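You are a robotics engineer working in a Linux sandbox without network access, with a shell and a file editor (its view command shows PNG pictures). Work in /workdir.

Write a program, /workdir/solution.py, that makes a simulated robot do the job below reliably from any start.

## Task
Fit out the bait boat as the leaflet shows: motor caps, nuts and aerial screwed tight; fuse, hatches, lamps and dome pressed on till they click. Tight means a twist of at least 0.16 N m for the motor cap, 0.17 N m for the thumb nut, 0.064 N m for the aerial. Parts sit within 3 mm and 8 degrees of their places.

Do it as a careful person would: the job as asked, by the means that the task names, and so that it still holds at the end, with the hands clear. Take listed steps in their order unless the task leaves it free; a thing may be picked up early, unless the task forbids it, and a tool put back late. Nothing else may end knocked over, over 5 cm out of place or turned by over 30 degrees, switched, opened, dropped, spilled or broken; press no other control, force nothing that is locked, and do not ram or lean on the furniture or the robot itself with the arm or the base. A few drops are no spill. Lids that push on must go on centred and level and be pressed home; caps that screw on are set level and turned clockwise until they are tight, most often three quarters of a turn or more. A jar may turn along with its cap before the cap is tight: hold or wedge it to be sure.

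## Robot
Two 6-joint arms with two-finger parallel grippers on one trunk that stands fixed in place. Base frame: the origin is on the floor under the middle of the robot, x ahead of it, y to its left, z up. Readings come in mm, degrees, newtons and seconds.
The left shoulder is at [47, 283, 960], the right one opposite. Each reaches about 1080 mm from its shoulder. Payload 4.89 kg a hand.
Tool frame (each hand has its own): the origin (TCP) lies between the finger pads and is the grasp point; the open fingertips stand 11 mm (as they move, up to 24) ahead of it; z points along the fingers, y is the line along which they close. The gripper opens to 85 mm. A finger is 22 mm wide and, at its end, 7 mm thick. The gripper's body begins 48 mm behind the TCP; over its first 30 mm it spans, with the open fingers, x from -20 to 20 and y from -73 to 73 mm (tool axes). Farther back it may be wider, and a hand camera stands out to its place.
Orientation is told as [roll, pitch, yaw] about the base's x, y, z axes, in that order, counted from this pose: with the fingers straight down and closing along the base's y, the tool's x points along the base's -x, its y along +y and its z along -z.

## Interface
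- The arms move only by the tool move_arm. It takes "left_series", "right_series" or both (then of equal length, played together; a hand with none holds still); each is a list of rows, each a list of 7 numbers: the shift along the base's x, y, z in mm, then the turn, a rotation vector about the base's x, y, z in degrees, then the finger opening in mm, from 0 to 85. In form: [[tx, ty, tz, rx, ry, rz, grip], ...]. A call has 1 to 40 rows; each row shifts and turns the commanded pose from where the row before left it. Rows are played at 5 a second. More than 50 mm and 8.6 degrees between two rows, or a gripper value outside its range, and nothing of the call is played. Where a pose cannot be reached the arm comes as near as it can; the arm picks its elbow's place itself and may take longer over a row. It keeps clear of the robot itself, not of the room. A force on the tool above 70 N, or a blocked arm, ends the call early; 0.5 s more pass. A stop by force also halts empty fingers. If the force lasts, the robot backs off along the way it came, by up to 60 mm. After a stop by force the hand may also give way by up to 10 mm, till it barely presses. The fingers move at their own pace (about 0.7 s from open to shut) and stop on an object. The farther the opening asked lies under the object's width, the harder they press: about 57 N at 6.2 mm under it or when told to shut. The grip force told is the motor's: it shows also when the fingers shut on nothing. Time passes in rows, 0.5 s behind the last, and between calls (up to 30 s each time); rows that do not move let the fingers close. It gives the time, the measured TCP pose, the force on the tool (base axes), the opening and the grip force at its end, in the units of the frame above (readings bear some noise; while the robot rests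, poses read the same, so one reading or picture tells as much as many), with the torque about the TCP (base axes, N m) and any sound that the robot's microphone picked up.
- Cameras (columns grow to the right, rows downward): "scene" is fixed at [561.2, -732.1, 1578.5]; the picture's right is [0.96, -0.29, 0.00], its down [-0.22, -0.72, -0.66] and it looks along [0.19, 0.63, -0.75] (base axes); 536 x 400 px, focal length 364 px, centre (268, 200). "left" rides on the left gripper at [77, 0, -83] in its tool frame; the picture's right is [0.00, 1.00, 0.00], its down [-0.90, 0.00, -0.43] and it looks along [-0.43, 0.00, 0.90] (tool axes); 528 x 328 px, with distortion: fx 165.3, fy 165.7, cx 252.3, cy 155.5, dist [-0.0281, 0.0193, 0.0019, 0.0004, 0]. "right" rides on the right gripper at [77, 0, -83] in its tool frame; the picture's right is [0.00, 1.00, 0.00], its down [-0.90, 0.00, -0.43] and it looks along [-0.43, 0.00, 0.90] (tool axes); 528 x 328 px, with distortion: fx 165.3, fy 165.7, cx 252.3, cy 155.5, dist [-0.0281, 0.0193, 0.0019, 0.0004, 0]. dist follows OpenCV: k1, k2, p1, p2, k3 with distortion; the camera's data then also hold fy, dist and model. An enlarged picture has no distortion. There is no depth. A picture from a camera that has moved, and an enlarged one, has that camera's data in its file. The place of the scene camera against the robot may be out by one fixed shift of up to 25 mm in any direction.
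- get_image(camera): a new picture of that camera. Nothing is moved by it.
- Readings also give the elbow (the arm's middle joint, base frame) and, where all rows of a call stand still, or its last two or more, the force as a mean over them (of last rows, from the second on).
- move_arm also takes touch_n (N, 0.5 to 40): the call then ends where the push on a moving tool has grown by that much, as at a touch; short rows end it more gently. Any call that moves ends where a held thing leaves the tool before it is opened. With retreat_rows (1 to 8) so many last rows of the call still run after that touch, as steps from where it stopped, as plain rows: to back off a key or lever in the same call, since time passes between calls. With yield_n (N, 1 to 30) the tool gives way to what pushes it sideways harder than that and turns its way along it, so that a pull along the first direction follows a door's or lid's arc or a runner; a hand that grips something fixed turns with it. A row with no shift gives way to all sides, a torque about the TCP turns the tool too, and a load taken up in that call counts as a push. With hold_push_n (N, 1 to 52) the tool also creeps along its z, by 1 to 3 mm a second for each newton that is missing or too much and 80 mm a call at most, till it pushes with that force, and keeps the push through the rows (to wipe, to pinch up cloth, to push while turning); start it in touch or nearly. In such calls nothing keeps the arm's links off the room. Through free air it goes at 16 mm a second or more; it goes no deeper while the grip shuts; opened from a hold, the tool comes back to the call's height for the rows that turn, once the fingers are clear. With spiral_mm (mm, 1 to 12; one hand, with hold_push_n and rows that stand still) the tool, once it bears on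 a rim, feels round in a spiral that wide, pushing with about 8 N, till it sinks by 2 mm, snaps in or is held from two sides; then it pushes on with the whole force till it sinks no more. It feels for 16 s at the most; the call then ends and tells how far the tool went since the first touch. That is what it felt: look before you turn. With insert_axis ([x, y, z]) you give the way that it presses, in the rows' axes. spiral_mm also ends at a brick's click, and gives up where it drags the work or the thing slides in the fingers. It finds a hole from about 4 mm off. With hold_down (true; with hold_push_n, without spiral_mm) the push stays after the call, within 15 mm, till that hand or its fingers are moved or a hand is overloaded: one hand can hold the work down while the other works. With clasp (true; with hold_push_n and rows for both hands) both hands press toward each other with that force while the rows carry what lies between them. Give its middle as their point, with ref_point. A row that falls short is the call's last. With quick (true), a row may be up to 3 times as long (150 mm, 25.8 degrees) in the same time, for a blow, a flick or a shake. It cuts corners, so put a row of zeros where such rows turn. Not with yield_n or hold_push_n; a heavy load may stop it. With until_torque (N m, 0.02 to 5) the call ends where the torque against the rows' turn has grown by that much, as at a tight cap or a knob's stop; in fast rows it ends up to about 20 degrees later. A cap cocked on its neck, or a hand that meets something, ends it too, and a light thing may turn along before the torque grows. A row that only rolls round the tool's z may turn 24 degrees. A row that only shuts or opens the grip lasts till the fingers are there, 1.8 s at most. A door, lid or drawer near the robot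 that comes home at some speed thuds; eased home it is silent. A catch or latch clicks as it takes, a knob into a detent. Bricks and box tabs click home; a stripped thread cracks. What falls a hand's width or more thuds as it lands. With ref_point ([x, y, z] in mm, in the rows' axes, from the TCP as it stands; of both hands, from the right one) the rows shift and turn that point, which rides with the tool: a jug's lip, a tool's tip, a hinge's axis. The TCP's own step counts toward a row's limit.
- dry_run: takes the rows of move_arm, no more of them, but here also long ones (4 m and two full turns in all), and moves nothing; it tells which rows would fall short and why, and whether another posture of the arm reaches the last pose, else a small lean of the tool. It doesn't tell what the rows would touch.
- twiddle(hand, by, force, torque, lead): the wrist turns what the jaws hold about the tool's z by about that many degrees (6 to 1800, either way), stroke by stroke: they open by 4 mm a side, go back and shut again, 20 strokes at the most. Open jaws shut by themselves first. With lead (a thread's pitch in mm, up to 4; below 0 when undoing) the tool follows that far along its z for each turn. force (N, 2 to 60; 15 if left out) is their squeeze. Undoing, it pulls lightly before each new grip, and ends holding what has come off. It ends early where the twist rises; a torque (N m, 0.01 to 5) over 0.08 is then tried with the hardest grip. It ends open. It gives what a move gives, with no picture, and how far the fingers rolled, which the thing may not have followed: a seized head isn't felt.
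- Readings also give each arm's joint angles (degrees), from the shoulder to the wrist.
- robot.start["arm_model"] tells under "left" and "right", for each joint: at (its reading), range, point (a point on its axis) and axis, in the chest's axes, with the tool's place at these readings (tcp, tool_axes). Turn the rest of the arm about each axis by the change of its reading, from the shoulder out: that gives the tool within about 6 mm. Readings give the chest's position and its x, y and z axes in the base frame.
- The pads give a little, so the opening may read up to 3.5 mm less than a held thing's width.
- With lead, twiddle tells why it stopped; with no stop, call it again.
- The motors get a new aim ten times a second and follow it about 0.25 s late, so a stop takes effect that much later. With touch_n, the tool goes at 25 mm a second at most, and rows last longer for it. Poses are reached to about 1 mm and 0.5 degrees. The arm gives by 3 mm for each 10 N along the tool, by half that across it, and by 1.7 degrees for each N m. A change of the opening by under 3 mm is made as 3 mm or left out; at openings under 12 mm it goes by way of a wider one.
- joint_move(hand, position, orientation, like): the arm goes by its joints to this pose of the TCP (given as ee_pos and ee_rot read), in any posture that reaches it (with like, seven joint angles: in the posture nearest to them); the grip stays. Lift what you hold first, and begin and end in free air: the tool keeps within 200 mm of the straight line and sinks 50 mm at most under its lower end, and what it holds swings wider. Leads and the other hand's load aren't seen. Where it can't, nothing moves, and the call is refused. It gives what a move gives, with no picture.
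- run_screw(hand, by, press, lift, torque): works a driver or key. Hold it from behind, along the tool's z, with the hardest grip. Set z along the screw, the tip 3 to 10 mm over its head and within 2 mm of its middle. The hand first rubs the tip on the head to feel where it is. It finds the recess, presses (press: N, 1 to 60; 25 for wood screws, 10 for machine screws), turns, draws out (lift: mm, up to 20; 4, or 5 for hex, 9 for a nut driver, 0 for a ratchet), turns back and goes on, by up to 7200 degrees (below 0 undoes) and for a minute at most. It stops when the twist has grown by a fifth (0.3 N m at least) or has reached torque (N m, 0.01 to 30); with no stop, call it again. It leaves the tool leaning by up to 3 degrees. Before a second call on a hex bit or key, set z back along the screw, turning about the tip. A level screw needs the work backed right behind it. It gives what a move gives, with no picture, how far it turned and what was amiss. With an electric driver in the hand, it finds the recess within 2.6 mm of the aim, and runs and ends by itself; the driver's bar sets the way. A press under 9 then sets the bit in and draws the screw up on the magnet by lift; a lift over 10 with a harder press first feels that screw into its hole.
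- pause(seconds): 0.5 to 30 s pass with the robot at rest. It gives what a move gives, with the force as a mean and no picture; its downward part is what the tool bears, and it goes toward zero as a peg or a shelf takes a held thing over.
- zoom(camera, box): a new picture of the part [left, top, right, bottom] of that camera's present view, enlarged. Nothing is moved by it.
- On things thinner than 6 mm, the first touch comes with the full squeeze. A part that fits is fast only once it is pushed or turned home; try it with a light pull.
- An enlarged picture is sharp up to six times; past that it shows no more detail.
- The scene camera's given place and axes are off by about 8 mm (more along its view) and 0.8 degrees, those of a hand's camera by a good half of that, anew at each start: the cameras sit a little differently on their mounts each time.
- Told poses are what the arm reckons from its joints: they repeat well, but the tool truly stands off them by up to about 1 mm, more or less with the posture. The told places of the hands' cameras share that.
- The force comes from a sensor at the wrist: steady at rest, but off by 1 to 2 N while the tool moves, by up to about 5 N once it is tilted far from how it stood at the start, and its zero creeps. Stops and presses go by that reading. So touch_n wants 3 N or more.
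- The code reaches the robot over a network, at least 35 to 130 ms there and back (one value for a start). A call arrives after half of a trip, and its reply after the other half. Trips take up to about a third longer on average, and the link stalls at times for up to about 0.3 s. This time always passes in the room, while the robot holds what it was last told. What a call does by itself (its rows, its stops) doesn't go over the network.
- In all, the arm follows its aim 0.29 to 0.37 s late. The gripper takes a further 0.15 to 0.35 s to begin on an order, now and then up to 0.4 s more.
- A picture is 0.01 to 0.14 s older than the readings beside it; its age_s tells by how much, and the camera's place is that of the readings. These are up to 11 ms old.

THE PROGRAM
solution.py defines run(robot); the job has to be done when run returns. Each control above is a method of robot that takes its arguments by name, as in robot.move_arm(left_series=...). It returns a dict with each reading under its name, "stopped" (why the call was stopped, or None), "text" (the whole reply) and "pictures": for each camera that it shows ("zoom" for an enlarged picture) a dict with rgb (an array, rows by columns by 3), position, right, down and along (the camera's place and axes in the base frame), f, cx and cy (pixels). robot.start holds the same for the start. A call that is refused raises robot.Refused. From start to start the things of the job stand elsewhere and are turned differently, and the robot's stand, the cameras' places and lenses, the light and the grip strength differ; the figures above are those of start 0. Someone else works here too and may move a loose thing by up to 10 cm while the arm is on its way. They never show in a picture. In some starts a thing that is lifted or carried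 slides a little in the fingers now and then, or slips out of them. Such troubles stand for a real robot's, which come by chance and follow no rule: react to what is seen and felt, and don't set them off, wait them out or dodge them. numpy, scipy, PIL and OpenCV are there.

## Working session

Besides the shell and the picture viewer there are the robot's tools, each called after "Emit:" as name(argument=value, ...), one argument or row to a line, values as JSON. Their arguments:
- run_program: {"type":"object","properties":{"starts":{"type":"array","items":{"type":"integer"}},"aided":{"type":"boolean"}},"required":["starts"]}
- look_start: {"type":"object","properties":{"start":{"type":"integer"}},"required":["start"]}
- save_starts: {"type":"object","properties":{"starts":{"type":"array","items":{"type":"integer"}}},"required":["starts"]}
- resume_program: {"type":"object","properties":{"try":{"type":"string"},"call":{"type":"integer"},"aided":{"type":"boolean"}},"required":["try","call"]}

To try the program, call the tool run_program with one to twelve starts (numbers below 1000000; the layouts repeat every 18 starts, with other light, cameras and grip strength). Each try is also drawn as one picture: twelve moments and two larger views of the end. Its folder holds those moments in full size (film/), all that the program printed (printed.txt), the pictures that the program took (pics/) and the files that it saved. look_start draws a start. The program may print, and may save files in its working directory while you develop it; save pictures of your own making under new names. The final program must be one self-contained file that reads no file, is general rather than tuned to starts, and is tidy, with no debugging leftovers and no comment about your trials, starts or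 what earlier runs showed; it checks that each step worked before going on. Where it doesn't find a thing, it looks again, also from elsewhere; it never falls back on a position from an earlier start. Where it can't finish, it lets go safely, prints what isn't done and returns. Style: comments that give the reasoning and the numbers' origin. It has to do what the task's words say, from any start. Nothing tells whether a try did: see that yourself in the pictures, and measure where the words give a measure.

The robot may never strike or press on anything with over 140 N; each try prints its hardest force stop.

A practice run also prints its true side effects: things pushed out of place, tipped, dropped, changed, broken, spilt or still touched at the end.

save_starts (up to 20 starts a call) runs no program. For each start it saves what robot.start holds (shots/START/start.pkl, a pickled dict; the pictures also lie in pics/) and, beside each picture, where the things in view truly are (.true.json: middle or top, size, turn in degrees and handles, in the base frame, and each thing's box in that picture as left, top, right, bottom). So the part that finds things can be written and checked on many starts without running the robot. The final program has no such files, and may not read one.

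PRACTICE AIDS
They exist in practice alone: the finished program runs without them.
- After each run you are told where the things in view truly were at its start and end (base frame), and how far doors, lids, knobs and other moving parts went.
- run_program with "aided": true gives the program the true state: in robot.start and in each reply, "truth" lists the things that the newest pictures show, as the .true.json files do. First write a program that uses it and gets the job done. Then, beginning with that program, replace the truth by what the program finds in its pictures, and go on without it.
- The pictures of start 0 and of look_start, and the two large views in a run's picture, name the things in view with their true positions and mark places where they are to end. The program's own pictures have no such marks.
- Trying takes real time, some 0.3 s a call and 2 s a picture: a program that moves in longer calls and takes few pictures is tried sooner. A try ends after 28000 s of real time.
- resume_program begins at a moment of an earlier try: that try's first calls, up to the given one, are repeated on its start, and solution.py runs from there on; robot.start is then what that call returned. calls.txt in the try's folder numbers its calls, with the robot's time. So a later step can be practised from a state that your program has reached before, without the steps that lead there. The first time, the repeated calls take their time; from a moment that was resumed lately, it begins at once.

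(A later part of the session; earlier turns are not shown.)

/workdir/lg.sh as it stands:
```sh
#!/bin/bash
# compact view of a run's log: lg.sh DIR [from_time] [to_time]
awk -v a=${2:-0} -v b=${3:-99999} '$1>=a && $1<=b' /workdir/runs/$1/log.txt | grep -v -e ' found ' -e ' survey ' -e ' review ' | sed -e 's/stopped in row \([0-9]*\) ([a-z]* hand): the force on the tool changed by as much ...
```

```bash
cd /workdir; ls; ls runs | tail -8; wc -l src/*.py; W=230 ./lg.sh 013_start1 70 | head -150
```

```text
__pycache__
base0.py
build.py
cal1.pkl
cal10.pkl
cal2.pkl
cal3.pkl
col10.pkl
dev.py
devhooks.py
ed.py
ex.py
found10.pkl
kin.py
lg.sh
mock.py
mockrun
mont.py
pics
runs
shots
solution.py
src
src_ctx4
start0
sv.py
t1.py
t10.py
t11.py
t12.py
t13.py
t14.py
t15.py
t16.py
t17.py
t18.py
t19.py
t2.py
t20.py
t21.py
t22.py
t23.py
t24.py
t25.py
t26.py
t3.py
t4.py
t5.py
t6.py
t7.py
t8.py
t9.py
v
012_start2
012_start3
012_start4
013_start1
013_start2
013_start3
013_start4
mock_0
  140 src/a_geom.py
  238 src/b_fit.py
  222 src/c_things.py
  313 src/d_find.py
  292 src/e_plan.py
  181 src/f_hand.py
  505 src/g_work.py
 1891 total
 71.4 calibrated right 0 0.98 [1.49 5.73 -11.25 0.23 0.09 -0.26 -0.18 0.74 -0.38 0.03] [2.09 5.07 -11.72 0.12 0.01 -0.28 -0.19 0.71 -0.18 -0. ] [v013]
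 71.4 aerial on block 0.91 
 71.4 MOVE motor left cost 1.2 to seat lean 0 0 [530.11 381.69 768.12] 
 101.8 seen [530.61 382.24 768.12] [0.5 0.54 0. ] 0.0 [v014]
 109.2 came down [0.09 -0.34 -0.65] 52 [-0.2 0.2 -0.7] None 
 111.5 gripped 28.1 for 28 [0.1 0. -0.3] 
 115.6 load [0.25 0.38 -0.54 0.11 0.44 -0. ] 0.88 [v015][v016]
 115.6 hull [714.31 -25.01 833.09] [-0.55 -0.79 0.52 0.07 -0.13 -0.01] 0.96 
 121.7 touched [0.26 -0.43 0.59] [-0. -0.09 -0.16] entry 39.6 [0.3 -0.2 0.6] True 
 126.6 hull [714.45 -24.86 833.11] [-0.14 0.15 0.54 -0.1 -0.12 0.06] 0.94 [v017]
 126.6 on seat motor [-0.07 0.23 0.25] [0.27 0.28 -0. ] 0.83 
 126.6 MOVE motor cap left cost 0.2 to seat lean 0 0 [607.31 355. 755.08] 
 131.9 seen [607.77 355.26 755.08] [0.46 0.26 0. ] 0.0 [v018]
 140.9 came down [-0.17 -0.26 0.34] 69.3 [-0.1 -0.2 -0.2] None 
 143.4 gripped 44.4 for 45.3 [0. 0.1 0.2] 
 147.6 load [-0.17 0.74 -0.56 0.22 0.2 0. ] 0.86 [v019][v020]
 147.6 hull [714.25 -24.76 833.24] [-0.1 -0.2 0.67 0.09 -0.1 -0.04] 0.97 
 152.7 touched [0.12 0.14 4.37] [0.05 0.21 -0.07] entry 24.2 [0.3 0.3 -0.1] True 
 156.8 hull [714.55 -25.15 832.87] [0.39 0.3 0.3 -0.08 -0.12 0.05] 0.93 [v021]
 156.8 on seat motor cap [-0.33 -0.37 0.71] [-0.99 0.79 -0. ] 0.96 
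 156.8 screw grip left 165 3.6 150.0 
 163.1 came down [0.35 -0.93 -0.54] 69.3 [-0.1 0.2 0.3] None 
 168.9 stroke 165 44.4 [0.75 0.47 -2.04] [0.2 0.1 2.4] [2.1 2.7 -0.8] 0.01 [0.11 0.06 0.03] [] 
 176.6 stroke 330 46.0 [0.54 -0.2 -2.24] [0.6 0. -0.6] [0.8 -0.1 -0.1] -0.01 [-0.01 0.06 0.04] [] 
 184.2 stroke 495 44.4 [0.36 -0.49 -1.94] [0.6 -0.2 -0.8] [-0.1 -0.3 -3.2] 0.01 [0. 0.01 0.04] [] 
 189.9 stroke 525 46.0 [-0.23 -0.56 -1.04] [0.7 0. -0.9] [-0.7 0. -0.5] 0.0 [-0.05 0. -0.15] ['stopped in row 4 (left hand): the torque grew by the amount asked; the commanded pose is now the measured one'] 
 191.3 at rest [-0.01 0.06 -0.15] [-0.4 -0.3 -0.3] 
 196.1 regripped [-0.01 0.05 -0.01] [0. 0.4 2.4] 
 197.5 ramp 4 [-0.02 0.04 0.17] 4.0 [] 
 198.9 ramp 8 [-0.01 0.07 0.24] 8.0 [] 
 200.3 ramp 12 [-0.06 0.04 0.25] 12.0 [] 
 201.7 ramp 16 [0.07 0.08 0.28] 16.0 [] 
 203.1 ramp 20 [0.06 0.1 0.58] 20.0 [] 
 204.5 ramp 24 [-0.06 -0.01 0.42] 24.0 [] 
 205.9 ramp 28 [0.01 0. 0.24] 28.0 [] 
 207.3 ramp 32 [0.02 -0.02 0.97] 32.0 [] 
 208.7 ramp 36 [0.02 -0.02 1.3 ] 36.0 [] 
 211.7 TROUBLE motor cap it doesn't come tight 
 214.2 MOVE motor cap left cost 0.2 to seat lean 0 0 [780.53 84.9 847.36] 
 217.0 seen [781.21 84.36 847.36] [0.69 -0.55 -0. ] -0.0 [v022]
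 223.1 came down [0.16 0.41 -0.04] 69.3 [-0.1 0.1 -0.1] None 
 225.5 gripped 44.4 for 45.3 [2.9 1. 0.1] 
 233.1 hull [713.41 -24.22 833.01] [-0.93 -1.14 0.44 -0.08 -0.1 -1.12] 0.94 [v023]
 233.1 on seat motor cap [-0.4 -0.64 0.26] [-1.38 0.85 -0. ] 0.96 
 233.1 screw grip left 165 3.6 74.0 
 241.5 came down [0.15 -0.25 0.6 ] 69.3 [0. -0.2 -0.3] None 
 245.0 stroke 526 45.2 [0.35 0.05 -0.1 ] [-0.2 0.5 2.6] [0.6 0.2 0.3] 0.01 [0.04 0.04 -0.27] ['stopped in row 2 (left hand): the torque grew by the amount asked; the commanded pose is now the measured one'] 
 260.8 twiddle [781.8 84.3 863.5] [0. -0.2 0.2] [0.03 0. 0.02] ['fingers rolled: 0.0', 'strokes: 2', 'stopped: the twist at the wrist rose to the torque asked for'] 
 263.4 MOVE motor left cost 1.3 to seat lean 0 0 [720.37 270.28 768.12] 
 268.2 seen [720.1 269.11 768.12] [-0.27 -1.17 0. ] 0.0 [v024]
 275.7 came down [0.2 -0.51 -0.85] 52 [-0.2 0. 0.1] None 
 277.3 gripped 28.1 for 28 [-0.3 0.3 0.8] 
 285.2 load [0.34 1.03 -0.16 0.13 -0.81 -0. ] 0.85 [v025][v026]
 285.2 hull [712.69 -24.44 833.15] [0.23 -0.71 0.58 -0.01 -0.06 -0.09] 0.95 
 291.4 touched [-0.03 0.24 0.1 ] [-0.27 0.08 -0.01] entry 39.6 [0.4 -0.4 0.4] True 
 296.2 hull [712.82 -24.59 833.03] [0.15 0.13 0.46 0.05 -0.1 0.05] 0.91 [v027]
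 296.2 on seat motor [0.29 -0.11 0.09] [0.23 -0.22 0. ] 0.86 
 296.2 MOVE motor cap left cost 0.2 to seat lean 0 0 [538.53 259.58 755.08] 
 305.2 seen [538. 258.83 755.08] [-0.54 -0.75 0. ] 0.0 [v028]
 314.4 came down [0.2 0.07 0.14] 69.3 [0.1 0. 0.7] None 
 316.9 gripped 44.8 for 45.3 [-0.4 -0.2 0.4] 
 324.9 load [0.92 0.64 0.19 0.07 -0.16 -0.01] 0.85 [v029][v030]
 324.9 hull [712.94 -24.38 832.9 ] [-0.21 0.12 0.33 -0.01 -0.06 -0.04] 0.95 
 329.9 touched [0.3 0.09 3.98] [-0.52 0.08 0.3 ] entry 24.2 [-0.4 -0.3 0.8] True 
 334.0 hull [713.07 -24.77 832.84] [0.38 0.14 0.27 0.02 -0.09 -0.01] 0.89 [v031]
 334.0 on seat motor cap [0.09 -0.5 0.77] [-1.1 -0.53 0. ] 0.95 
 334.0 screw grip left 165 3.6 74.0 
 343.8 came down [0.13 0.47 -0.44] 69.3 [0.1 -0.6 -0.3] None 
 349.4 stroke 165 44.4 [0.93 0.27 -1.54] [0. 0.5 0.4] [4. -0.7 -2.3] -0.01 [0. -0.16 0.05] [] 
 358.2 stroke 330 46.0 [0.43 0.44 -1.34] [-0.5 1.4 2.1] [-0.1 0.2 0.1] 0.01 [0.05 0.03 0.06] [] 
 365.1 stroke 495 44.4 [0.34 0.42 -1.54] [-1. 0.8 2.4] [-0.2 0.7 -0.6] 0.04 [0.01 0.01 0.05] [] 
 370.8 stroke 533 44.8 [0.26 0.55 -0.54] [-0.2 1.4 2.7] [-0.2 1.5 1. ] 0.03 [-0.1 -0.02 -0.03] ['stopped in row 4 (left hand): the torque grew by the amount asked; the commanded pose is now the measured one'] 
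 387.1 twiddle [650.3 86.9 864.1] [0. 0.3 -0.5] [-0.04 0. 0. ] ['fingers rolled: 8.0', 'strokes: 2', 'stopped: the twist at the wrist rose to the torque asked for'] 
 389.6 MOVE battery left cost 0.4 to seat lean 0 0 [745.41 424.76 766.62] 
 393.1 seen [746.14 425.08 766.62] [0.73 0.32 0. ] 0.1 [v032]
 400.8 came down [-0.54 0.42 -0.02] 58 [-0.1 -0.1 -0.3] None 
 403.1 gripped 34.0 for 34 [-0.5 0. 1.6] 
 408.8 load [-0.07 0.87 -0.89 0.08 -0.12 0.37] 1.0 [v033][v034]
 408.8 hull [713.12 -24.37 832.92] [-0.4 0.04 0.35 0.07 -0.22 0.05] 0.96 
 415.1 touched [0.43 0.21 0.05] [-0.06 -0.01 0.27] entry 35.8 [0.1 0.6 -1.4] True 
 419.8 hull [713.12 -24.84 832.8 ] [0.47 0.01 0.23 -0.01 -0.27 -0.03] 0.98 [v035]
 419.8 on seat battery [0.13 -0.12 1.33] [0.36 0.2 0.28] 1.0 
 419.8 MOVE battery hatch left cost 0.4 to seat lean 0 0 [903.88 287.31 753.07] 
 424.2 seen [903.48 288.23 753.07] [-0.4 0.91 0. ] 0.0 [v036]
 433.4 came down [0.52 0.97 0.8 ] 78 [-0.2 0. 0. ] None 
 435.6 gripped 54.0 for 54 [-0.3 -0.2 0.2] 
 439.3 load [-0.58 0.89 -0.84 0.09 -0.24 0.07] 0.88 [v037][v038]
 439.3 hull [713.18 -24.53 833.01] [-0.31 0.05 0.43 -0.01 -0.21 -0. ] 0.98 
 444.4 touched [-0.48 0.41 1.41] [0.05 -0. 0.2 ] entry 20.0 [0.6 0.3 1.7] True 
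 446.4 pushed 18 [787. -25.4 860. ] [0.7 2.2 16.3] None 
 448.4 heard: snap 
 448.4 pushed 34 [787.1 -25.1 859. ] [-3.3 3.7 34.3] None 
 450.4 eased [787.1 -25.1 859. ] [2.7 0.6 2.3] 
```

```bash
cd /workdir; cat src/f_hand.py
```

```text
# ----------------------------------------------------------------------------------------------
# One arm with its gripper and camera.
# ----------------------------------------------------------------------------------------------
FOCAL, CENTRE, FRAME = 165.0, np.array([252.0, 155.0]), np.array([528, 328])  # of the hand cameras
AHEAD = (102, 0, 402, 186)  # the part of their view that the fingers leave free
AT_PADS = (150, 140, 370, 277)
WIDE = (52, 0, 452, 248)


class Trouble(Exception):
    """A step went wrong; it is begun again from a new look."""


class Hand:
    def __init__(self, robot, name):
        self.robot, self.name = robot, name
        self.reply = robot.start
        self.aim = self.pose  # the commanded pose, which rows count from
        self.asked = min(self.opening, 85.0)
        self.mount = np.eye(4)  # from the told pose of the camera to its true one
        self.wood = None
        self.load, self.width = None, None  # the kind in the fingers, and their opening
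        self.taken, self.held = None, None  # its pose in the tool's frame as it was taken, and as last seen
        self.clicked = False
        self.park = pose((420, 480 * SIDE[name], 1120)) @ FINGERS_DOWN

    def reading(self, name):
        return np.array(self.reply[f"{self.name}_{name}"], float)

    @property
    def pose(self):
        roll, pitch, yaw = self.reading("ee_rot")
        return pose(self.reading("ee_pos")) @ rz(yaw) @ ry(pitch) @ rx(roll) @ FINGERS_DOWN

    @property
    def opening(self):
        return float(self.reading("grip_width"))

    @property
    def points(self):
        load = [apply(self.held, self.load.skin)] if self.load else []
        return np.vstack([*hand_points(round(self.opening)), *load])

    def take_in(self, reply):
        self.reply = reply
        self.remarks = [ln for ln in reply["text"].splitlines() if not ln.startswith(("time", "left_", "right_", "chest", "left joints", "right joints"))]  #D
        dev_clock(reply)  #D
        sounds = " ".join(line for line in reply["text"].splitlines() if line.startswith("heard"))
        if sounds: note("   ", sounds)  #D
        self.clicked |= "snap" in sounds or "click" in sounds

    def check_load(self):
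        if self.load and ("left the tool" in (self.reply["stopped"] or "") or self.opening < self.width - 4.5):
            name, self.load = self.load.name, None
            raise Trouble(f"the {name} slipped out of the fingers")

    def play(self, poses, grips=None, **options):
        """Go through these poses.  Returns whether the last one was reached."""
        for k in range(0, len(poses), 40):
            part = list(poses[k:k + 40])
            rows = [[*map(float, B[:3, 3] - A[:3, 3]), *map(float, turn_between(A, B)), float(grip)]
                    for A, B, grip in zip([self.aim] + part, part, grips or [self.asked] * 40)]
            self.take_in(self.robot.move_arm(**{self.name + "_series": rows}, **options))
            cut_short = bool(self.reply["stopped"]) or "out of reach" in self.reply["text"]
            # A stop or a push leaves the commanded pose elsewhere; count from where the tool is.
            astray = np.linalg.norm((self.pose - part[-1])[:3, 3]) > 2
            self.aim = self.pose if cut_short or astray or "hold_push_n" in options else part[-1]
            self.check_load()
            if cut_short:
                return False
        return True

    def line(self, A, B, stride=45.0, swing=8.0):
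        """Poses from A to B, at most stride mm and swing degrees apart."""
        rolls = Posture(self.name, np.array([A, B])).roll
        turn = abs(rolls[1] - rolls[0]) + np.degrees(np.arccos(min(A[:3, 2] @ B[:3, 2], 1)))
        steps = int(max(np.linalg.norm(B[:3, 3] - A[:3, 3]) / stride, turn / swing)) + 1
        while True:
            poses = drawn_in(self.name, blend(self.name, A, B, steps))
            if all(np.linalg.norm(turn_between(P, Q)) < 1.05 * swing and np.linalg.norm((Q - P)[:3, 3]) < stride + 4
                   for P, Q in zip(poses, poses[1:])) and np.linalg.norm(turn_between(A, poses[0])) < 1.05 * swing:
                return list(poses)
            steps += 1

    def go(self, goal, stride=42.0, **options):
        return self.play(self.line(self.aim, goal, stride), **options)

    def rise(self, by):
        return self.go(shifted(self.aim, by * UP))

    def feel_down(self, goal, start, end, touch):
        """Come down the vertical through the goal, from start to end mm over it, till a touch.

        The arm keeps its small offset from the commanded pose on such a way, so counting from
        the measured pose takes that offset out.  Returns whether it touched.
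        """
        self.aim = self.pose
        heights = np.linspace(start, end, int((start - end) / 3.5) + 2)
        way = self.line(self.aim, shifted(goal, start * UP), 5) + [shifted(goal, z * UP) for z in heights[1:]]
        return not self.play(way, touch_n=touch)

    def push(self, force, **options):
        """Press straight down with that force.  The arm gives twice as much along the tool as across it,
        so a leaning tool is driven partly along itself."""
        along = self.pose[:3, 2]
        axis = unit(along * -along[2] - UP)
        self.play([self.aim] * 6, hold_push_n=force, insert_axis=list(map(float, axis)), **options)

    def press_till_click(self, forces):
        """Press harder and harder till there is a click, then ease off gently."""
        for force in forces:
            if not self.clicked:
                self.push(force)
                note("pushed", force, self.pose[:3, 3], self.reading("force"), self.reply["stopped"])  #D
        self.push(2)
        note("eased", self.pose[:3, 3], self.reading("force"))  #D

    @staticmethod
    def rolls(start, by):
        """Rows that only roll round the tool's z, which may be 24 degrees long."""
        steps = int(abs(by) / 23) + 1
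        return [start @ rz(by * k / steps) for k in range(1, steps + 1)]

    def rolled_from(self, start):
        return heading((inv(start) @ self.aim)[:3, 0])

    def roll_back(self, start, width, shut):
        """Open by 4 mm a side and roll back to the start.  If asked, shut there with about 25 N and bear
        down with 2 N, so that the thread's first turn catches."""
        angle = self.rolled_from(start)
        way = [self.aim, start @ rz(angle), *self.rolls(start @ rz(angle), -angle)]
        grips = [width + 8] * len(way) + [width - 2] * 2 * shut
        self.asked = grips[-1]
        if not self.play(way + [start, shifted(start, -0.7 * UP)] * shut, grips):
            raise Trouble("the fingers met something between two strokes")

    def tighten(self, stroke, torque, lead):
        """A slow stroke on what stands between the open fingers.  Returns whether the twist rose to the torque."""
        self.take_in(self.robot.twiddle(hand=self.name, by=stroke, force=25, torque=torque, lead=lead))
        self.aim, self.asked = self.pose, min(self.opening, 85.0)
        note("twiddle", self.pose[:3, 3], self.reading("force"), self.reading("torque"), self.remarks)  #D
        return "rose to the torque" in (self.reply["stopped"] or "")

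    def grip(self, opening):
        self.asked = float(np.clip(opening, 0, 85))
        self.play([self.aim])

    def let_go(self):
        self.load = None
        self.grip(self.width + 9)

    def box_round(self, points, margin=14):
        """The part of the camera's view that holds these points."""
        seen = apply(inv(self.pose @ CAMERA_IN_TOOL @ self.mount), points)
        pixels = CENTRE + FOCAL * seen[:, :2] / np.maximum(seen[:, 2:], 20)
        size = FRAME * np.clip(((np.ptp(pixels, axis=0) + 2 * margin) / FRAME).max(), 1 / 6, 0.8)
        corner = np.clip((pixels.min(0) + pixels.max(0) - size) / 2, 0, FRAME - size)
        return (*corner, *(corner + size))

    def picture(self, box):
        reply = self.robot.zoom(camera=self.name, box=[int(round(b)) for b in box])
        self.truth = reply.get("truth")  #D
        data = reply["pictures"]["zoom"]
        view = View(data["rgb"].astype(np.float32), None, data["f"], np.array([data["cx"], data["cy"]]) - 0.5)
        view.told = pose(data["position"])
        view.told[:3, :3] = Rotation.from_matrix(np.c_[data["right"], data["down"], data["along"]]).as_matrix()
        view.tool, view.opening = self.pose, round(self.opening, 1)
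        wood = wood_colour(view.rgb)
        view.wood = self.wood = self.wood if wood is None else wood
        self.place_camera(view)
        keep(self, view)  #D
        return view

    def place_camera(self, view):
        view.camera = view.told @ self.mount
        tool = inv(view.camera) @ view.tool
        view.in_the_way = [(fingers_as_seen(view.opening), tool)]
        if self.load:
            view.in_the_way.append((self.load.solids, tool @ self.held))
```

```bash
cd /workdir; cat src/g_work.py | head -420
```

```text
# ----------------------------------------------------------------------------------------------
# Getting about and looking.  One arm works at a time; the other waits beside the robot.
# ----------------------------------------------------------------------------------------------
FIRST_LOOK = np.array([760.0, 0.0, 830.0])  # straight ahead, a deck's height over a usual bench
# Views for the left hand, mirrored for the right: (target from the hull's middle, distance, yaw, slant).
# The hull is seen from three sides, which tells the camera's errors from the hull's own place.
HULL_VIEWS = [((0, 0, 0), 360, -80, 20), ((0, 0, 0), 360, -165, -10), ((0, 0, 0), 360, 70, 15)]
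BENCH_VIEWS = [((-110, 330, -DECK_HEIGHT), 410, 0, 5), ((150, 330, -DECK_HEIGHT), 410, -165, 5)]


class Lookout:
    def __init__(self, robot):
        self.hands = {name: Hand(robot, name) for name in SIDE}
        self.hand = self.hands["left"]
        self.bench = Bench(pose(FIRST_LOOK))
        self.carried = None
        self.sought = list(KIT)  # the kinds that no search has failed to find yet
        self.lowest = FIRST_LOOK[2] + 200  # over the leaflet's stand, while its place is unknown

    def use(self, name):
        if name != self.hand.name:
            self.travel(self.hand.park)
            self.hand = self.hands[name]
        return self.hand

    def raised(self, goal, relief, room=12):
        """The goal, raised till the hand has that much room under it."""
        hand = self.hand
        for _ in range(5):
            short = room - relief.headroom(hand.name, goal[None], hand.points)
            if short <= 0:
                break
            goal = drawn_in(hand.name, shifted(goal, (short + 1) * UP)[None])[0]
        return goal

    def travel(self, goal):
        """Straight up, across at the lowest height that clears everything, and straight down."""
        hand, relief, points = self.hand, Relief(self.bench, but=self.carried), self.hand.points
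        ends = (hand.aim, goal)
        for height in max(T[2, 3] for T in ends) + np.arange(0, 400, 15):
            up, over = drawn_in(hand.name, np.array([shifted(T, (height - T[2, 3]) * UP) for T in ends]))
            if relief.headroom(hand.name, np.array([up] + hand.line(up, over, 15, 4)), points) > 10:
                break
        else:
            raise Trouble("there is no free way for the arm")
        way = []
        for A, B in ((hand.aim, up), (up, over), (over, goal)):
            if np.abs(B - A).max() > 0.01:
                way += hand.line(A, B) + [B]  # a row at rest, lest the lagging arm cut the corner
        if not hand.play(way):
            raise Trouble(f"the arm was stopped on its way ({hand.reply['stopped']})")

    def view(self, target, distance, yaw, slant):
        """A picture of the target from about there, or None if that is out of reach."""
        tool = viewpoint(self.hand.name, target, distance, yaw, slant, self.lowest)
        if tool is not None:
            self.travel(self.raised(tool, Relief(self.bench)))
            view = self.hand.picture(AHEAD)
            return view if view.wood is not None else None

    def views(self, wishes):
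        side = SIDE[self.hand.name]
        taken = [self.view(self.bench.hull.pose[:3, 3] + (x, side * y, z), distance, side * yaw, slant)
                 for (x, y, z), distance, yaw, slant in wishes]
        return [view for view in taken if view]

    def find_hull(self):
        for name, x, y in [("left", 0, 0), ("left", 0, 300), ("right", 0, -300), ("right", 100, 0)]:
            self.use(name)
            view = self.view(FIRST_LOOK + (x, y, 0), 380, -80 * SIDE[name], 15)
            score, T = guess_hull(view, FIRST_LOOK + (x, y, 0), FIRST_LOOK[2]) if view else (0, None)
            note("hull guess", round(score, 2), T if T is None else T[:3, 3])  #D
            if score > 0.4:
                self.bench.move_hull(T)
                return view
        raise Trouble("the hull is nowhere to be seen")

    def calibrate(self, views, pads):
        """Find how the camera really sits on the hand, together with the hull's pose."""
        hand, hull = self.hand, self.bench.hull.pose

        def scene(x):
            mount, T = pose(x[:3], x[3:6]), hull @ pose(x[6:9], (0, 0, x[9]))
            return [(view, HULL.solids, inv(view.told @ mount) @ T, ()) for view in views]

        def with_pads(x):
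            tool = inv(pads.told @ pose(x[:3], x[3:6])) @ pads.tool
            return scene(x) + [(pads, fingers_as_seen(pads.opening), tool, ())]

        spread = np.array([5, 5, 8, 0.7, 0.7, 0.7, 8, 8, 2, 4])  # the mount's tolerances, then the guess's
        chance, best, share = np.random.default_rng(0), np.zeros(10), 0
        for attempt in range(12):
            x, good = fit(scene, spread, best + chance.normal(0, 0.7 * spread) * (attempt > 0),
                          (14, 10, 7, 5, 3, 2, 2))
            if good > share:
                best, share = x, good
            if share > 0.88:
                break
        if share < 0.7:
            raise Trouble("the hull's outline doesn't fit the pictures")
        x, _ = fit(with_pads, spread, best, (6, 4, 3, 2, 2))
        note("calibrated", hand.name, attempt, round(share, 2), best, x)  #D
        hand.mount = pose(x[:3], x[3:6])
        self.bench.move_hull(hull @ pose(x[6:9], (0, 0, x[9])))
        self.bench.level = self.bench.hull.pose[2, 3] - DECK_HEIGHT
        for view in views:
            hand.place_camera(view)

    def survey(self):
        for self.hand in reversed(self.hands.values()):
            self.hand.rise(max(self.lowest + 40 - self.hand.aim[2, 3], 0))
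            if self.hand.name != "left":
                self.travel(self.hand.park)
        self.find_hull()
        bench, views = self.bench, []
        for name in sorted(SIDE, key=lambda name: name != self.hand.name):
            hand = self.use(name)
            own = self.views(BENCH_VIEWS[:1])
            pads = hand.picture(AT_PADS)
            own += self.views(HULL_VIEWS + BENCH_VIEWS[1:])
            self.calibrate(own, pads)
            views += own
        guess = guess_leaflet(views, bench.hull.pose, bench.level)
        bench.things.append(Thing(LEAFLET, bench.settle(views, LEAFLET, guess, (10, 10, 0, 0, 0, 3), method=fit)[0]))
        self.lowest = bench.level + 90
        bench.search(views, fallen=False)
        self.look_for(KIT, bench.hull.pose[:3, 3], fallen=False)

    def look_for(self, kinds, near, fallen):
        """Look from place to place, the nearest first, till none of these kinds is missing."""
        bench = self.bench
        hull = bench.hull.pose[:3, 3] * (1, 1, 0) + bench.level * UP
        spots = [hull + (x, y, 0) for x in (-170, 170) for y in (-470, -160, 160, 470)]
        spots.sort(key=lambda spot: np.linalg.norm(spot - near) + 400 * (spot[1] * SIDE[self.hand.name] < 0))
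        for spot in ([near * (1, 1, 0) + bench.level * UP] if fallen else []) + spots:
            if not any(bench.missing(kind) for kind in kinds):
                return
            note("looking for", [kind.name for kind in kinds if bench.missing(kind)], "at", spot)  #D
            if abs(spot[1]) > 250:
                self.use("left" if spot[1] > 0 else "right")
            view = self.view(spot, 330, 0 if spot[0] < hull[0] else 180, 8)
            if view:
                bench.review(view)
                bench.search([view], fallen)
        self.sought = [kind for kind in self.sought if not bench.missing(kind)]

    def look_at(self, thing, tool):
        """Open the hand over the tool pose, or near there where the camera has a free view from above."""
        hand, relief = self.hand, Relief(self.bench)
        hand.asked = 85

        def choices():
            yield shifted(tool, 65 * UP)
            for turn in (0, 60, -60, 120, -120, 180):
                yield viewpoint(hand.name, thing.middle, 190, heading(-tool[:3, 0]) + turn, 15)

        best = (np.inf, hand.aim)
        for look in choices():
            if look is not None and Posture(hand.name, look[None]).reaches(0)[0]:
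                look = self.raised(look, relief)
                eye = (look @ CAMERA_IN_TOOL)[:3, 3]
                flaw = 1 - self.bench.unhidden(eye, thing) + (lean(unit(eye - thing.middle)) > 42)
                best = min(best, (flaw, look), key=first)
                if flaw < 0.1:
                    break
        self.travel(best[1])
        return hand.picture(hand.box_round(apply(thing.pose, thing.kind.points), 45))

    def locate_hull(self, views):
        if not self.bench.locate_hull(views):
            raise Trouble("the hull isn't where it was seen")


# ----------------------------------------------------------------------------------------------
# Fitting the parts.
# ----------------------------------------------------------------------------------------------
TIPPING = 130  # a hard push ahead of this X is too far beyond the front chock, and lifts the stern
STERN = (-137, 0, 0)  # bare deck between the aft stud and the white lamp's post


class Fitter(Lookout):
    def fit_part(self, kind, at):
        """One step of the leaflet.  After any trouble it goes on from what is seen then."""
        seat, thing = pose(at), None
        for _ in range(12):
            try:
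                if thing is None or thing.seat is None:
                    thing, move = self.choose(kind, seat)
                    if not self.pick(thing, move, seat):
                        thing.seat, thing.fast = seat, kind.clicks
                    elif move.to_seat:
                        self.place(thing, inv(self.bench.hull.pose) @ move.target)
                    else:
                        self.set_down(move.target)
                        continue
                return self.fasten(thing)
            except Trouble as trouble:
                print(f"{kind.name}: {trouble}")
                note("TROUBLE", kind.name, trouble)  #D
                self.recover()
        raise Trouble(f"the {kind.name} could not be fitted")

    def choose(self, kind, seat):
        bench = self.bench
        if not bench.loose(kind):
            self.look_for([kind], bench.hull.pose[:3, 3], fallen=True)
        # One that was set on this seat, but badly, is in the way of any other.
        things = [thing for thing in bench.loose(kind) if self.is_at(thing, seat, 40)] or bench.loose(kind)
        moves = [(thing, Planner(bench, thing, seat).best(self.hand.name)) for thing in things]
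        moves = [(thing, move) for thing, move in moves if move]
        if not moves:
            raise Trouble("no grip reaches it" if things else "it is nowhere to be seen")
        thing, move = min(moves, key=lambda pair: pair[1].cost + (pair[1].hand != self.hand.name))
        note("MOVE", kind.name, move.hand, "cost", round(move.cost, 1), "to seat" if move.to_seat else "to bench",  #D
             "lean", round(lean(-move.pick[:3, 2])), round(lean(-(move.target @ move.bite.tool)[:3, 2])), thing.middle)  #D
        return thing, move

    def is_at(self, thing, seat, within):
        return np.linalg.norm(apply(self.bench.hull.pose @ seat, thing.kind.middle) - thing.middle) < within

    def recover(self):
        """Get the fingers free and clear, and find again whatever is lost."""
        hand, bench, thing = self.hand, self.bench, self.carried
        try:
            if hand.load:
                self.set_down(thing.pose)
        except Trouble:
            if hand.load:
                raise
        if self.carried:
            bench.things.remove(thing)
            self.carried = None
        near = hand.pose[:3, 3]
        hand.grip(hand.opening + 6)
        hand.rise(50)
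        if not bench.hull_seen:
            view = self.find_hull()
            bench.locate_hull([view], (10, 10, 1, 0.3, 0.3, 3))
            bench.review(view)
        self.look_for(self.sought, near, fallen=True)

    def come_down(self, tool, width, thing):
        """Lower the open fingers round the thing, as wide as there is room for, ready to stop at a touch."""
        hand, relief = self.hand, Relief(self.bench, but=thing)
        opening = next((width + extra for extra in (24, 16, 9)
                        if relief.room(hand.name, tool[None], width + extra)[0] >= -1), None)
        if opening is None:
            raise Trouble("the fingers have no room there")
        hand.grip(opening)
        over = self.raised(tool, Relief(self.bench))
        self.travel(over)
        hand.feel_down(tool, over[2, 3] - tool[2, 3], 0, 6)
        if hand.pose[2, 3] > tool[2, 3] + 3:
            raise Trouble("the fingers met something on their way down")
        hand.aim = hand.pose
        hand.play([tool])
        note("came down", (hand.pose - tool)[:3, 3], opening, hand.reading("force"), hand.reply["stopped"])  #D

    def pick(self, thing, move, seat):
        """Take the thing.  Returns False if it stands on the seat and withstands a light pull."""
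        hand, before = self.use(move.hand), thing.pose
        self.bench.review(self.look_at(thing, move.pick), thing)
        if thing not in self.bench.things:
            raise Trouble("it isn't where it was seen")
        note("seen", thing.middle, (thing.pose - before)[:3, 3], turn_between(before, thing.pose)[2].round(1))  #D
        self.come_down(thing.pose @ inv(before) @ move.pick, move.bite.width, thing)
        hand.grip(0)
        note("gripped", hand.opening, "for", move.bite.width, hand.reading("force"))  #D
        if not -4.5 < hand.opening - move.bite.width < 2.5 + 3 * (move.bite.cost >= 5):
            hand.grip(max(hand.opening, move.bite.width) + 9)
            raise Trouble("the fingers didn't close on it as they should")
        self.carried = thing
        hand.load, hand.width = thing.kind, hand.opening
        # The pads square and centre it, but along them it stays where it lay.
        missed = (inv(hand.pose) @ thing.pose - inv(move.bite.tool))[:3, 3]
        hand.taken = hand.held = shifted(inv(move.bite.tool), missed * (1, 0, 1))
        if (thing.kind.clicks or thing.kind.tight) and self.is_at(thing, seat, 8):
            if not hand.go(shifted(hand.aim, 12 * UP), 3, touch_n=8):
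                hand.push(2)
                self.release()
                return False
        dev_held(self, thing)  #D
        return True

    def gauge_load(self, views):
        """Measure how the part lies in the fingers.  Mostly it is where it was taken, but it may have slid
        along the pads or turned between them."""
        hand = self.hand
        middle = apply(hand.taken, hand.load.middle)

        def scene(x):
            held = nudged(hand.taken, middle, x)
            return [(view, hand.load.solids, inv(view.camera) @ view.tool @ held, view.in_the_way[:1]) for view in views]

        best, share = None, -1
        for spread in [(0.7, 0.6, 0.7, 0.4, 0.7, 0.4), (3, 0.6, 4, 1, 5, 1), (9, 0.6, 7, 1, 12, 1)]:
            x, good = seek(scene, spread)
            note("load", x, round(good, 2))  #D
            if good > share + 0.09:
                best, share = x, max(good, 0.5)
            if share > 0.82:
                break
        hand.held = nudged(hand.taken, middle, best)
        for view in views:
            hand.place_camera(view)

    def look_at_load(self, target):
        """A wide picture, and a close one of the load's end near the camera with the place where it is to go."""
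        hand = self.hand
        ahead = apply(hand.held, hand.load.points)[:, 0]
        near_end = hand.load.points[ahead > ahead.max() - 110]
        box = hand.box_round(np.vstack([apply(hand.pose @ hand.held, near_end), apply(target, near_end)]), 25)
        views = [hand.picture(WIDE), hand.picture(box)]
        self.gauge_load(views)
        return views

    def carry_over(self, target, clear):
        """Bring the load over the target pose, that far above the highest thing that it has to pass."""
        hand, relief = self.hand, Relief(self.bench, but=self.carried)
        entry = max(-relief.gap(apply(target, hand.load.skin), relief.mid), 0)
        self.travel(drawn_in(hand.name, shifted(target @ inv(hand.held), (entry + clear) * UP)[None])[0])
        return entry

    def set_down(self, target):
        hand, thing = self.hand, self.carried
        entry = self.carry_over(target, 30)
        self.look_at_load(target)
        goal = target @ inv(hand.held)
        hand.feel_down(goal, entry + 15, -6, 5)
        note("set down", (hand.pose - goal)[:3, 3], hand.reply["stopped"])  #D
        thing.pose = target
        self.release()

    def release(self):
        self.hand.let_go()
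        self.carried = None
        self.hand.rise(45)

    def place(self, thing, seat):
        """Put the load on its seat, which is given in the hull's frame, and press on it if it clicks."""
        hand, bench, kind = self.hand, self.bench, thing.kind
        for _ in range(3):
            entry = self.carry_over(bench.hull.pose @ seat, 22)
            self.locate_hull(self.look_at_load(bench.hull.pose @ seat))
            goal = bench.hull.pose @ seat @ inv(hand.held)
            hand.go(shifted(goal, (entry + 8) * UP), 8)
            hand.clicked = False
            hand.feel_down(goal, entry + 6, -8, 9)
            note("touched", (hand.pose - goal)[:3, 3], turn_between(goal, hand.pose), "entry", round(entry, 1),  #D
                 hand.reading("force"), bool(hand.reply["stopped"]))  #D
            if hand.pose[2, 3] - goal[2, 3] > kind.proud + 2.5:
                hand.push(12, spiral_mm=4)
                note("spiral", (hand.pose - goal)[:3, 3], hand.remarks)  #D
                hand.push(2)
            if -6 < hand.pose[2, 3] - goal[2, 3] <= kind.proud + 2.5:
                break
        else:
            raise Trouble("it doesn't go onto its seat")
        if kind.clicks:  # a leaning hand also pushes sideways, and would shift the hull
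            gently = lean(-goal[:3, 2]) > 20 or seat[0, 3] > TIPPING
            hand.press_till_click([16] if gently else [18, 34, 50])
        thing.seat, thing.pose = seat, bench.hull.pose @ seat
        thing.fast, thing.turned = kind.clicks and hand.clicked, 0.0
        self.release()

    def inspect(self, thing, proud):
        """See that the part stands on its seat, that far over its home.  In doubt, look from a second side
        too, and at last feel for its top."""
        hand, bench, kind = self.hand, self.bench, thing.kind
        views = []
        for turn in (0, 100):
            roll = Posture(hand.name, hand.aim[None]).roll[0]
            views.append(self.look_at(thing, hand.aim @ rz(np.copysign(turn, roll))))
            self.locate_hull(views)
            home = shifted(bench.hull.pose @ thing.seat, proud * UP)
            T, share = bench.settle(views, kind, home, (1.5, 1.5, 2, 2, 2, 0 if kind.is_round else 1.5), thing)
            off = apply(T, kind.middle) - apply(home, kind.middle)
            note("on seat", kind.name, off, turn_between(home, T), round(share, 2))  #D
            if share > 0.55 and np.hypot(*off[:2]) < 2.8 and off[2] < 2.5 and np.linalg.norm(turn_between(home, T)) < 6:
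                return
        height = self.touch_down(self.best_press(apply(home, kind.top)))
        self.hand.rise(30)
        if abs(height) > 2.2:
            thing.seat, thing.pose, thing.fast = None, T, False
            if share < 0.55:
                bench.things.remove(thing)
            raise Trouble("it doesn't sit on its seat as it should")

    def fasten(self, thing):
        kind = thing.kind
        if thing.fast:
            return
        self.inspect(thing, max(kind.proud - kind.lead * thing.turned / 360, 0))
        if kind.clicks:
            thing.fast = self.press_on_top(thing)
        elif kind.tight:
            thing.fast = self.screw(thing)
        else:
            return
        if not thing.fast:
            thing.seat = None
            raise Trouble("it doesn't click" if kind.clicks else "it doesn't come tight")

    def best_press(self, point):
        """Take the hand that reaches the point best.  Returns its pose with the shut fingers on the point."""
        choices = {name: pressing_pose(self.bench, name, point) for name in SIDE}
        hand = self.use(min(SIDE, key=lambda name: choices[name][0] + (name != self.hand.name)))
        return choices[hand.name][1]

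    def touch_down(self, tool):
        """Come down with shut fingers.  Returns how far over the tool pose they touched."""
        hand = self.hand
        hand.grip(0)
        over = self.raised(tool, Relief(self.bench), 20)
        self.travel(over)
        hand.feel_down(tool, over[2, 3] - tool[2, 3], -8, 5)
        note("touch down", hand.name, (hand.pose - tool)[:3, 3], round(lean(-tool[:3, 2])), hand.reading("force"))  #D
        return hand.pose[2, 3] - tool[2, 3]
```

```bash
cd /workdir; cat src/g_work.py | sed -n 420,510p; cat devhooks.py; cat build.py
```

```text
        return hand.pose[2, 3] - tool[2, 3]

    def press_at(self, tool):
        hand = self.hand
        hand.clicked = False
        if abs(self.touch_down(tool)) < 6:
            hand.press_till_click([20, 32, 44, 52, 52])
        hand.rise(30)
        return hand.clicked

    def press_on_top(self, thing):
        """Press the part home with shut fingers; at the bow, the other hand holds the stern down meanwhile.
        Returns whether it clicked."""
        bench = self.bench
        top, stern = apply(thing.pose, thing.kind.top) + thing.kind.proud * UP, apply(bench.hull.pose, STERN)
        if thing.seat[0, 3] < TIPPING:
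            return self.press_at(self.best_press(top))
        holder, presser = (self.hands[name] for name in sorted(SIDE, key=lambda name: SIDE[name] * (top - stern)[1]))
        press = pressing_pose(bench, presser.name, top, stern)[1]
        if self.hand is presser:
            self.travel(self.raised(press, Relief(bench), 40))
        try:
            self.hand = holder
            if abs(self.touch_down(pressing_pose(bench, holder.name, stern, top)[1])) < 6:
                holder.push(30, hold_down=True)
            note("holding", holder.pose[:3, 3], holder.reading("force"))  #D
            self.hand = presser
            return self.press_at(press)
        finally:
            self.hand = holder
            if holder.reading("force")[2] > 10:
                holder.push(2)
            holder.rise(30)
            self.use(presser.name)

    def screw(self, thing):
        """Run the part down in quick strokes, then tighten it slowly.  Returns whether it came tight."""
        kind, bench = thing.kind, self.bench
        cost, name, tool, width, stroke = screw_grip(bench, thing, self.hand.name)
        note("screw grip", name, stroke, round(cost, 1), heading(tool[:3, 1]).round())  #D
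        if not np.isfinite(cost):
            raise Trouble("no hand has room to turn it")
        if name != self.hand.name:
            before = bench.hull.pose
            self.use(name)
            self.locate_hull([self.look_at(thing, tool)])
            tool = bench.hull.pose @ inv(before) @ tool
        hand, thread = self.hand, 360 * kind.proud / kind.lead
        self.come_down(tool, width, thing)
        unloaded, tight = hand.reading("force"), False
        for _ in range(int((1.5 * thread + 720) / stroke)):
            hand.roll_back(tool, width, shut=True)
            f0, t0 = hand.reading("force") - unloaded, hand.reading("torque")  #D
            if abs(hand.opening - width) > 3:
                raise Trouble("the fingers didn't close on it as they should")
            free = hand.play(hand.rolls(hand.aim, stroke), until_torque=0.6 * kind.tight)
            thing.turned += hand.rolled_from(tool)
            note("stroke", round(thing.turned), hand.opening, (hand.pose - tool)[:3, 3], f0, hand.reading("force") - unloaded, t0[2], hand.reading("torque"), hand.remarks)  #D
            # A side force shows that the tool is off the thread's axis; the arm gives 0.15 mm for each newton.
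            tool = shifted(tool, (hand.reading("force") - unloaded) * (0.1, 0.1, 0))
            if not free:
                if dev_ramp(hand, kind, tool, width): break  #D
                hand.roll_back(tool, width, shut=False)
                tight = hand.tighten(min(stroke, 60), 1.4 * kind.tight, kind.lead)
                if tight:
                    break
        hand.grip(width + 9)
        hand.rise(45)
        if tight and thing.turned < 0.6 * thread:
            self.inspect(thing, -0.5)
        return tight


def run(robot):
    fitter = Fitter(robot)
    left = list(STEPS)
    left = dev_steps(robot, left)  #D
    try:
        fitter.survey()
        note("survey", [(thing.kind.name, thing.middle.round().tolist()) for thing in fitter.bench.things])  #D
        while left:
            fitter.fit_part(*left[0])
            left.pop(0)
    except Trouble as trouble:
        print(f"Stopped: {trouble}.  Not fitted: {', '.join(kind.name for kind, _ in left)}.")
    fitter.travel(fitter.hand.park)
import pickle as _pickle, time as _time
np.set_printoptions(precision=2, suppress=True, linewidth=250)
_clock = [0.0, 0]
def dev_clock(reply):
    _clock[0] = reply.get("time", _clock[0])
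def note(*a):
    with open("log.txt", "a") as f:
        print(f"{_clock[0]:6.1f}", *a, file=f)
def keep(hand, view):
    _clock[1] += 1
    png = cv2.imencode(".png", view.rgb.astype(np.uint8)[..., ::-1])[1].tobytes()
    bench = _fitter[0].bench if _fitter else None
    _pickle.dump(dict(png=png, f=view.f, centre=view.centre, told=view.told, tool=view.tool, opening=view.opening, wood=view.wood,
                      hand=hand.name, mount=hand.mount, load=hand.load and hand.load.name, held=hand.held, truth=hand.truth,
                      level=bench.level, extent=bench.extent, things=[(t.kind.name, t.pose, t.seat, t is _fitter[0].carried) for t in bench.things]),
                 open(f"v{_clock[1]:03d}.pkl", "wb"))
    note(f"   [v{_clock[1]:03d}]")
_fitter = []
def dev_steps(robot, steps):
    import inspect
    _fitter.append(inspect.currentframe().f_back.f_locals["fitter"])
    key = round(robot.start["left_ee_pos"][0], 1)
    note("key", key)
    pick = SUBSETS.get(key, SUBSETS.get(None))
    return steps if pick is None else [steps[k] for k in pick]

_ramped = set()
def dev_ramp(hand, kind, tool, width):
    if not RAMP or kind in _ramped:
        return False
    _ramped.add(kind)
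    hand.play([hand.aim] * 3); note("  at rest", hand.reading("torque"), hand.reading("force"))
    total = 0
    for stroke in range(3):
        hand.roll_back(tool, width, shut=True); hand.grip(0)
        note("  regripped", hand.reading("torque"), hand.reading("force"))
        for k in range(15):
            hand.play([hand.aim @ rz(4)] * 3); total += 4
            tz = hand.reading("torque")[2]
            note("  ramp", total, hand.reading("torque"), hand.rolled_from(tool).round(1), hand.remarks)
            if abs(tz) > 7 * kind.tight or any("crack" in r for r in hand.remarks):
                return True
    return True
def dev_held(fitter, thing):
    hand = fitter.hand
    if RAMP and thing.kind is DOME:
        hand.rise(10)
        for k in range(3):
            note("  held", hand.opening, hand.reading("force")); fitter.look_at_load(thing.pose); hand.play([hand.aim] * 10)
"""python3 build.py final | dev [subsets-dict]"""
import glob,sys
src=''.join(open(f).read() for f in sorted(glob.glob('/workdir/src/*.py')))
if sys.argv[1]=='final':
    src=''.join(l for l in src.splitlines(True) if not l.rstrip().endswith('#D'))
else:
    src+='\n\nSUBSETS = '+(sys.argv[2] if len(sys.argv)>2 else '{}')+'\nRAMP = '+(sys.argv[3] if len(sys.argv)>3 else 'False')+'\n'+open('/workdir/devhooks.py').read()
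compile(src,'solution.py','exec')
open('/workdir/solution.py','w').write(src)
print(len(src.splitlines()),'lines')
```

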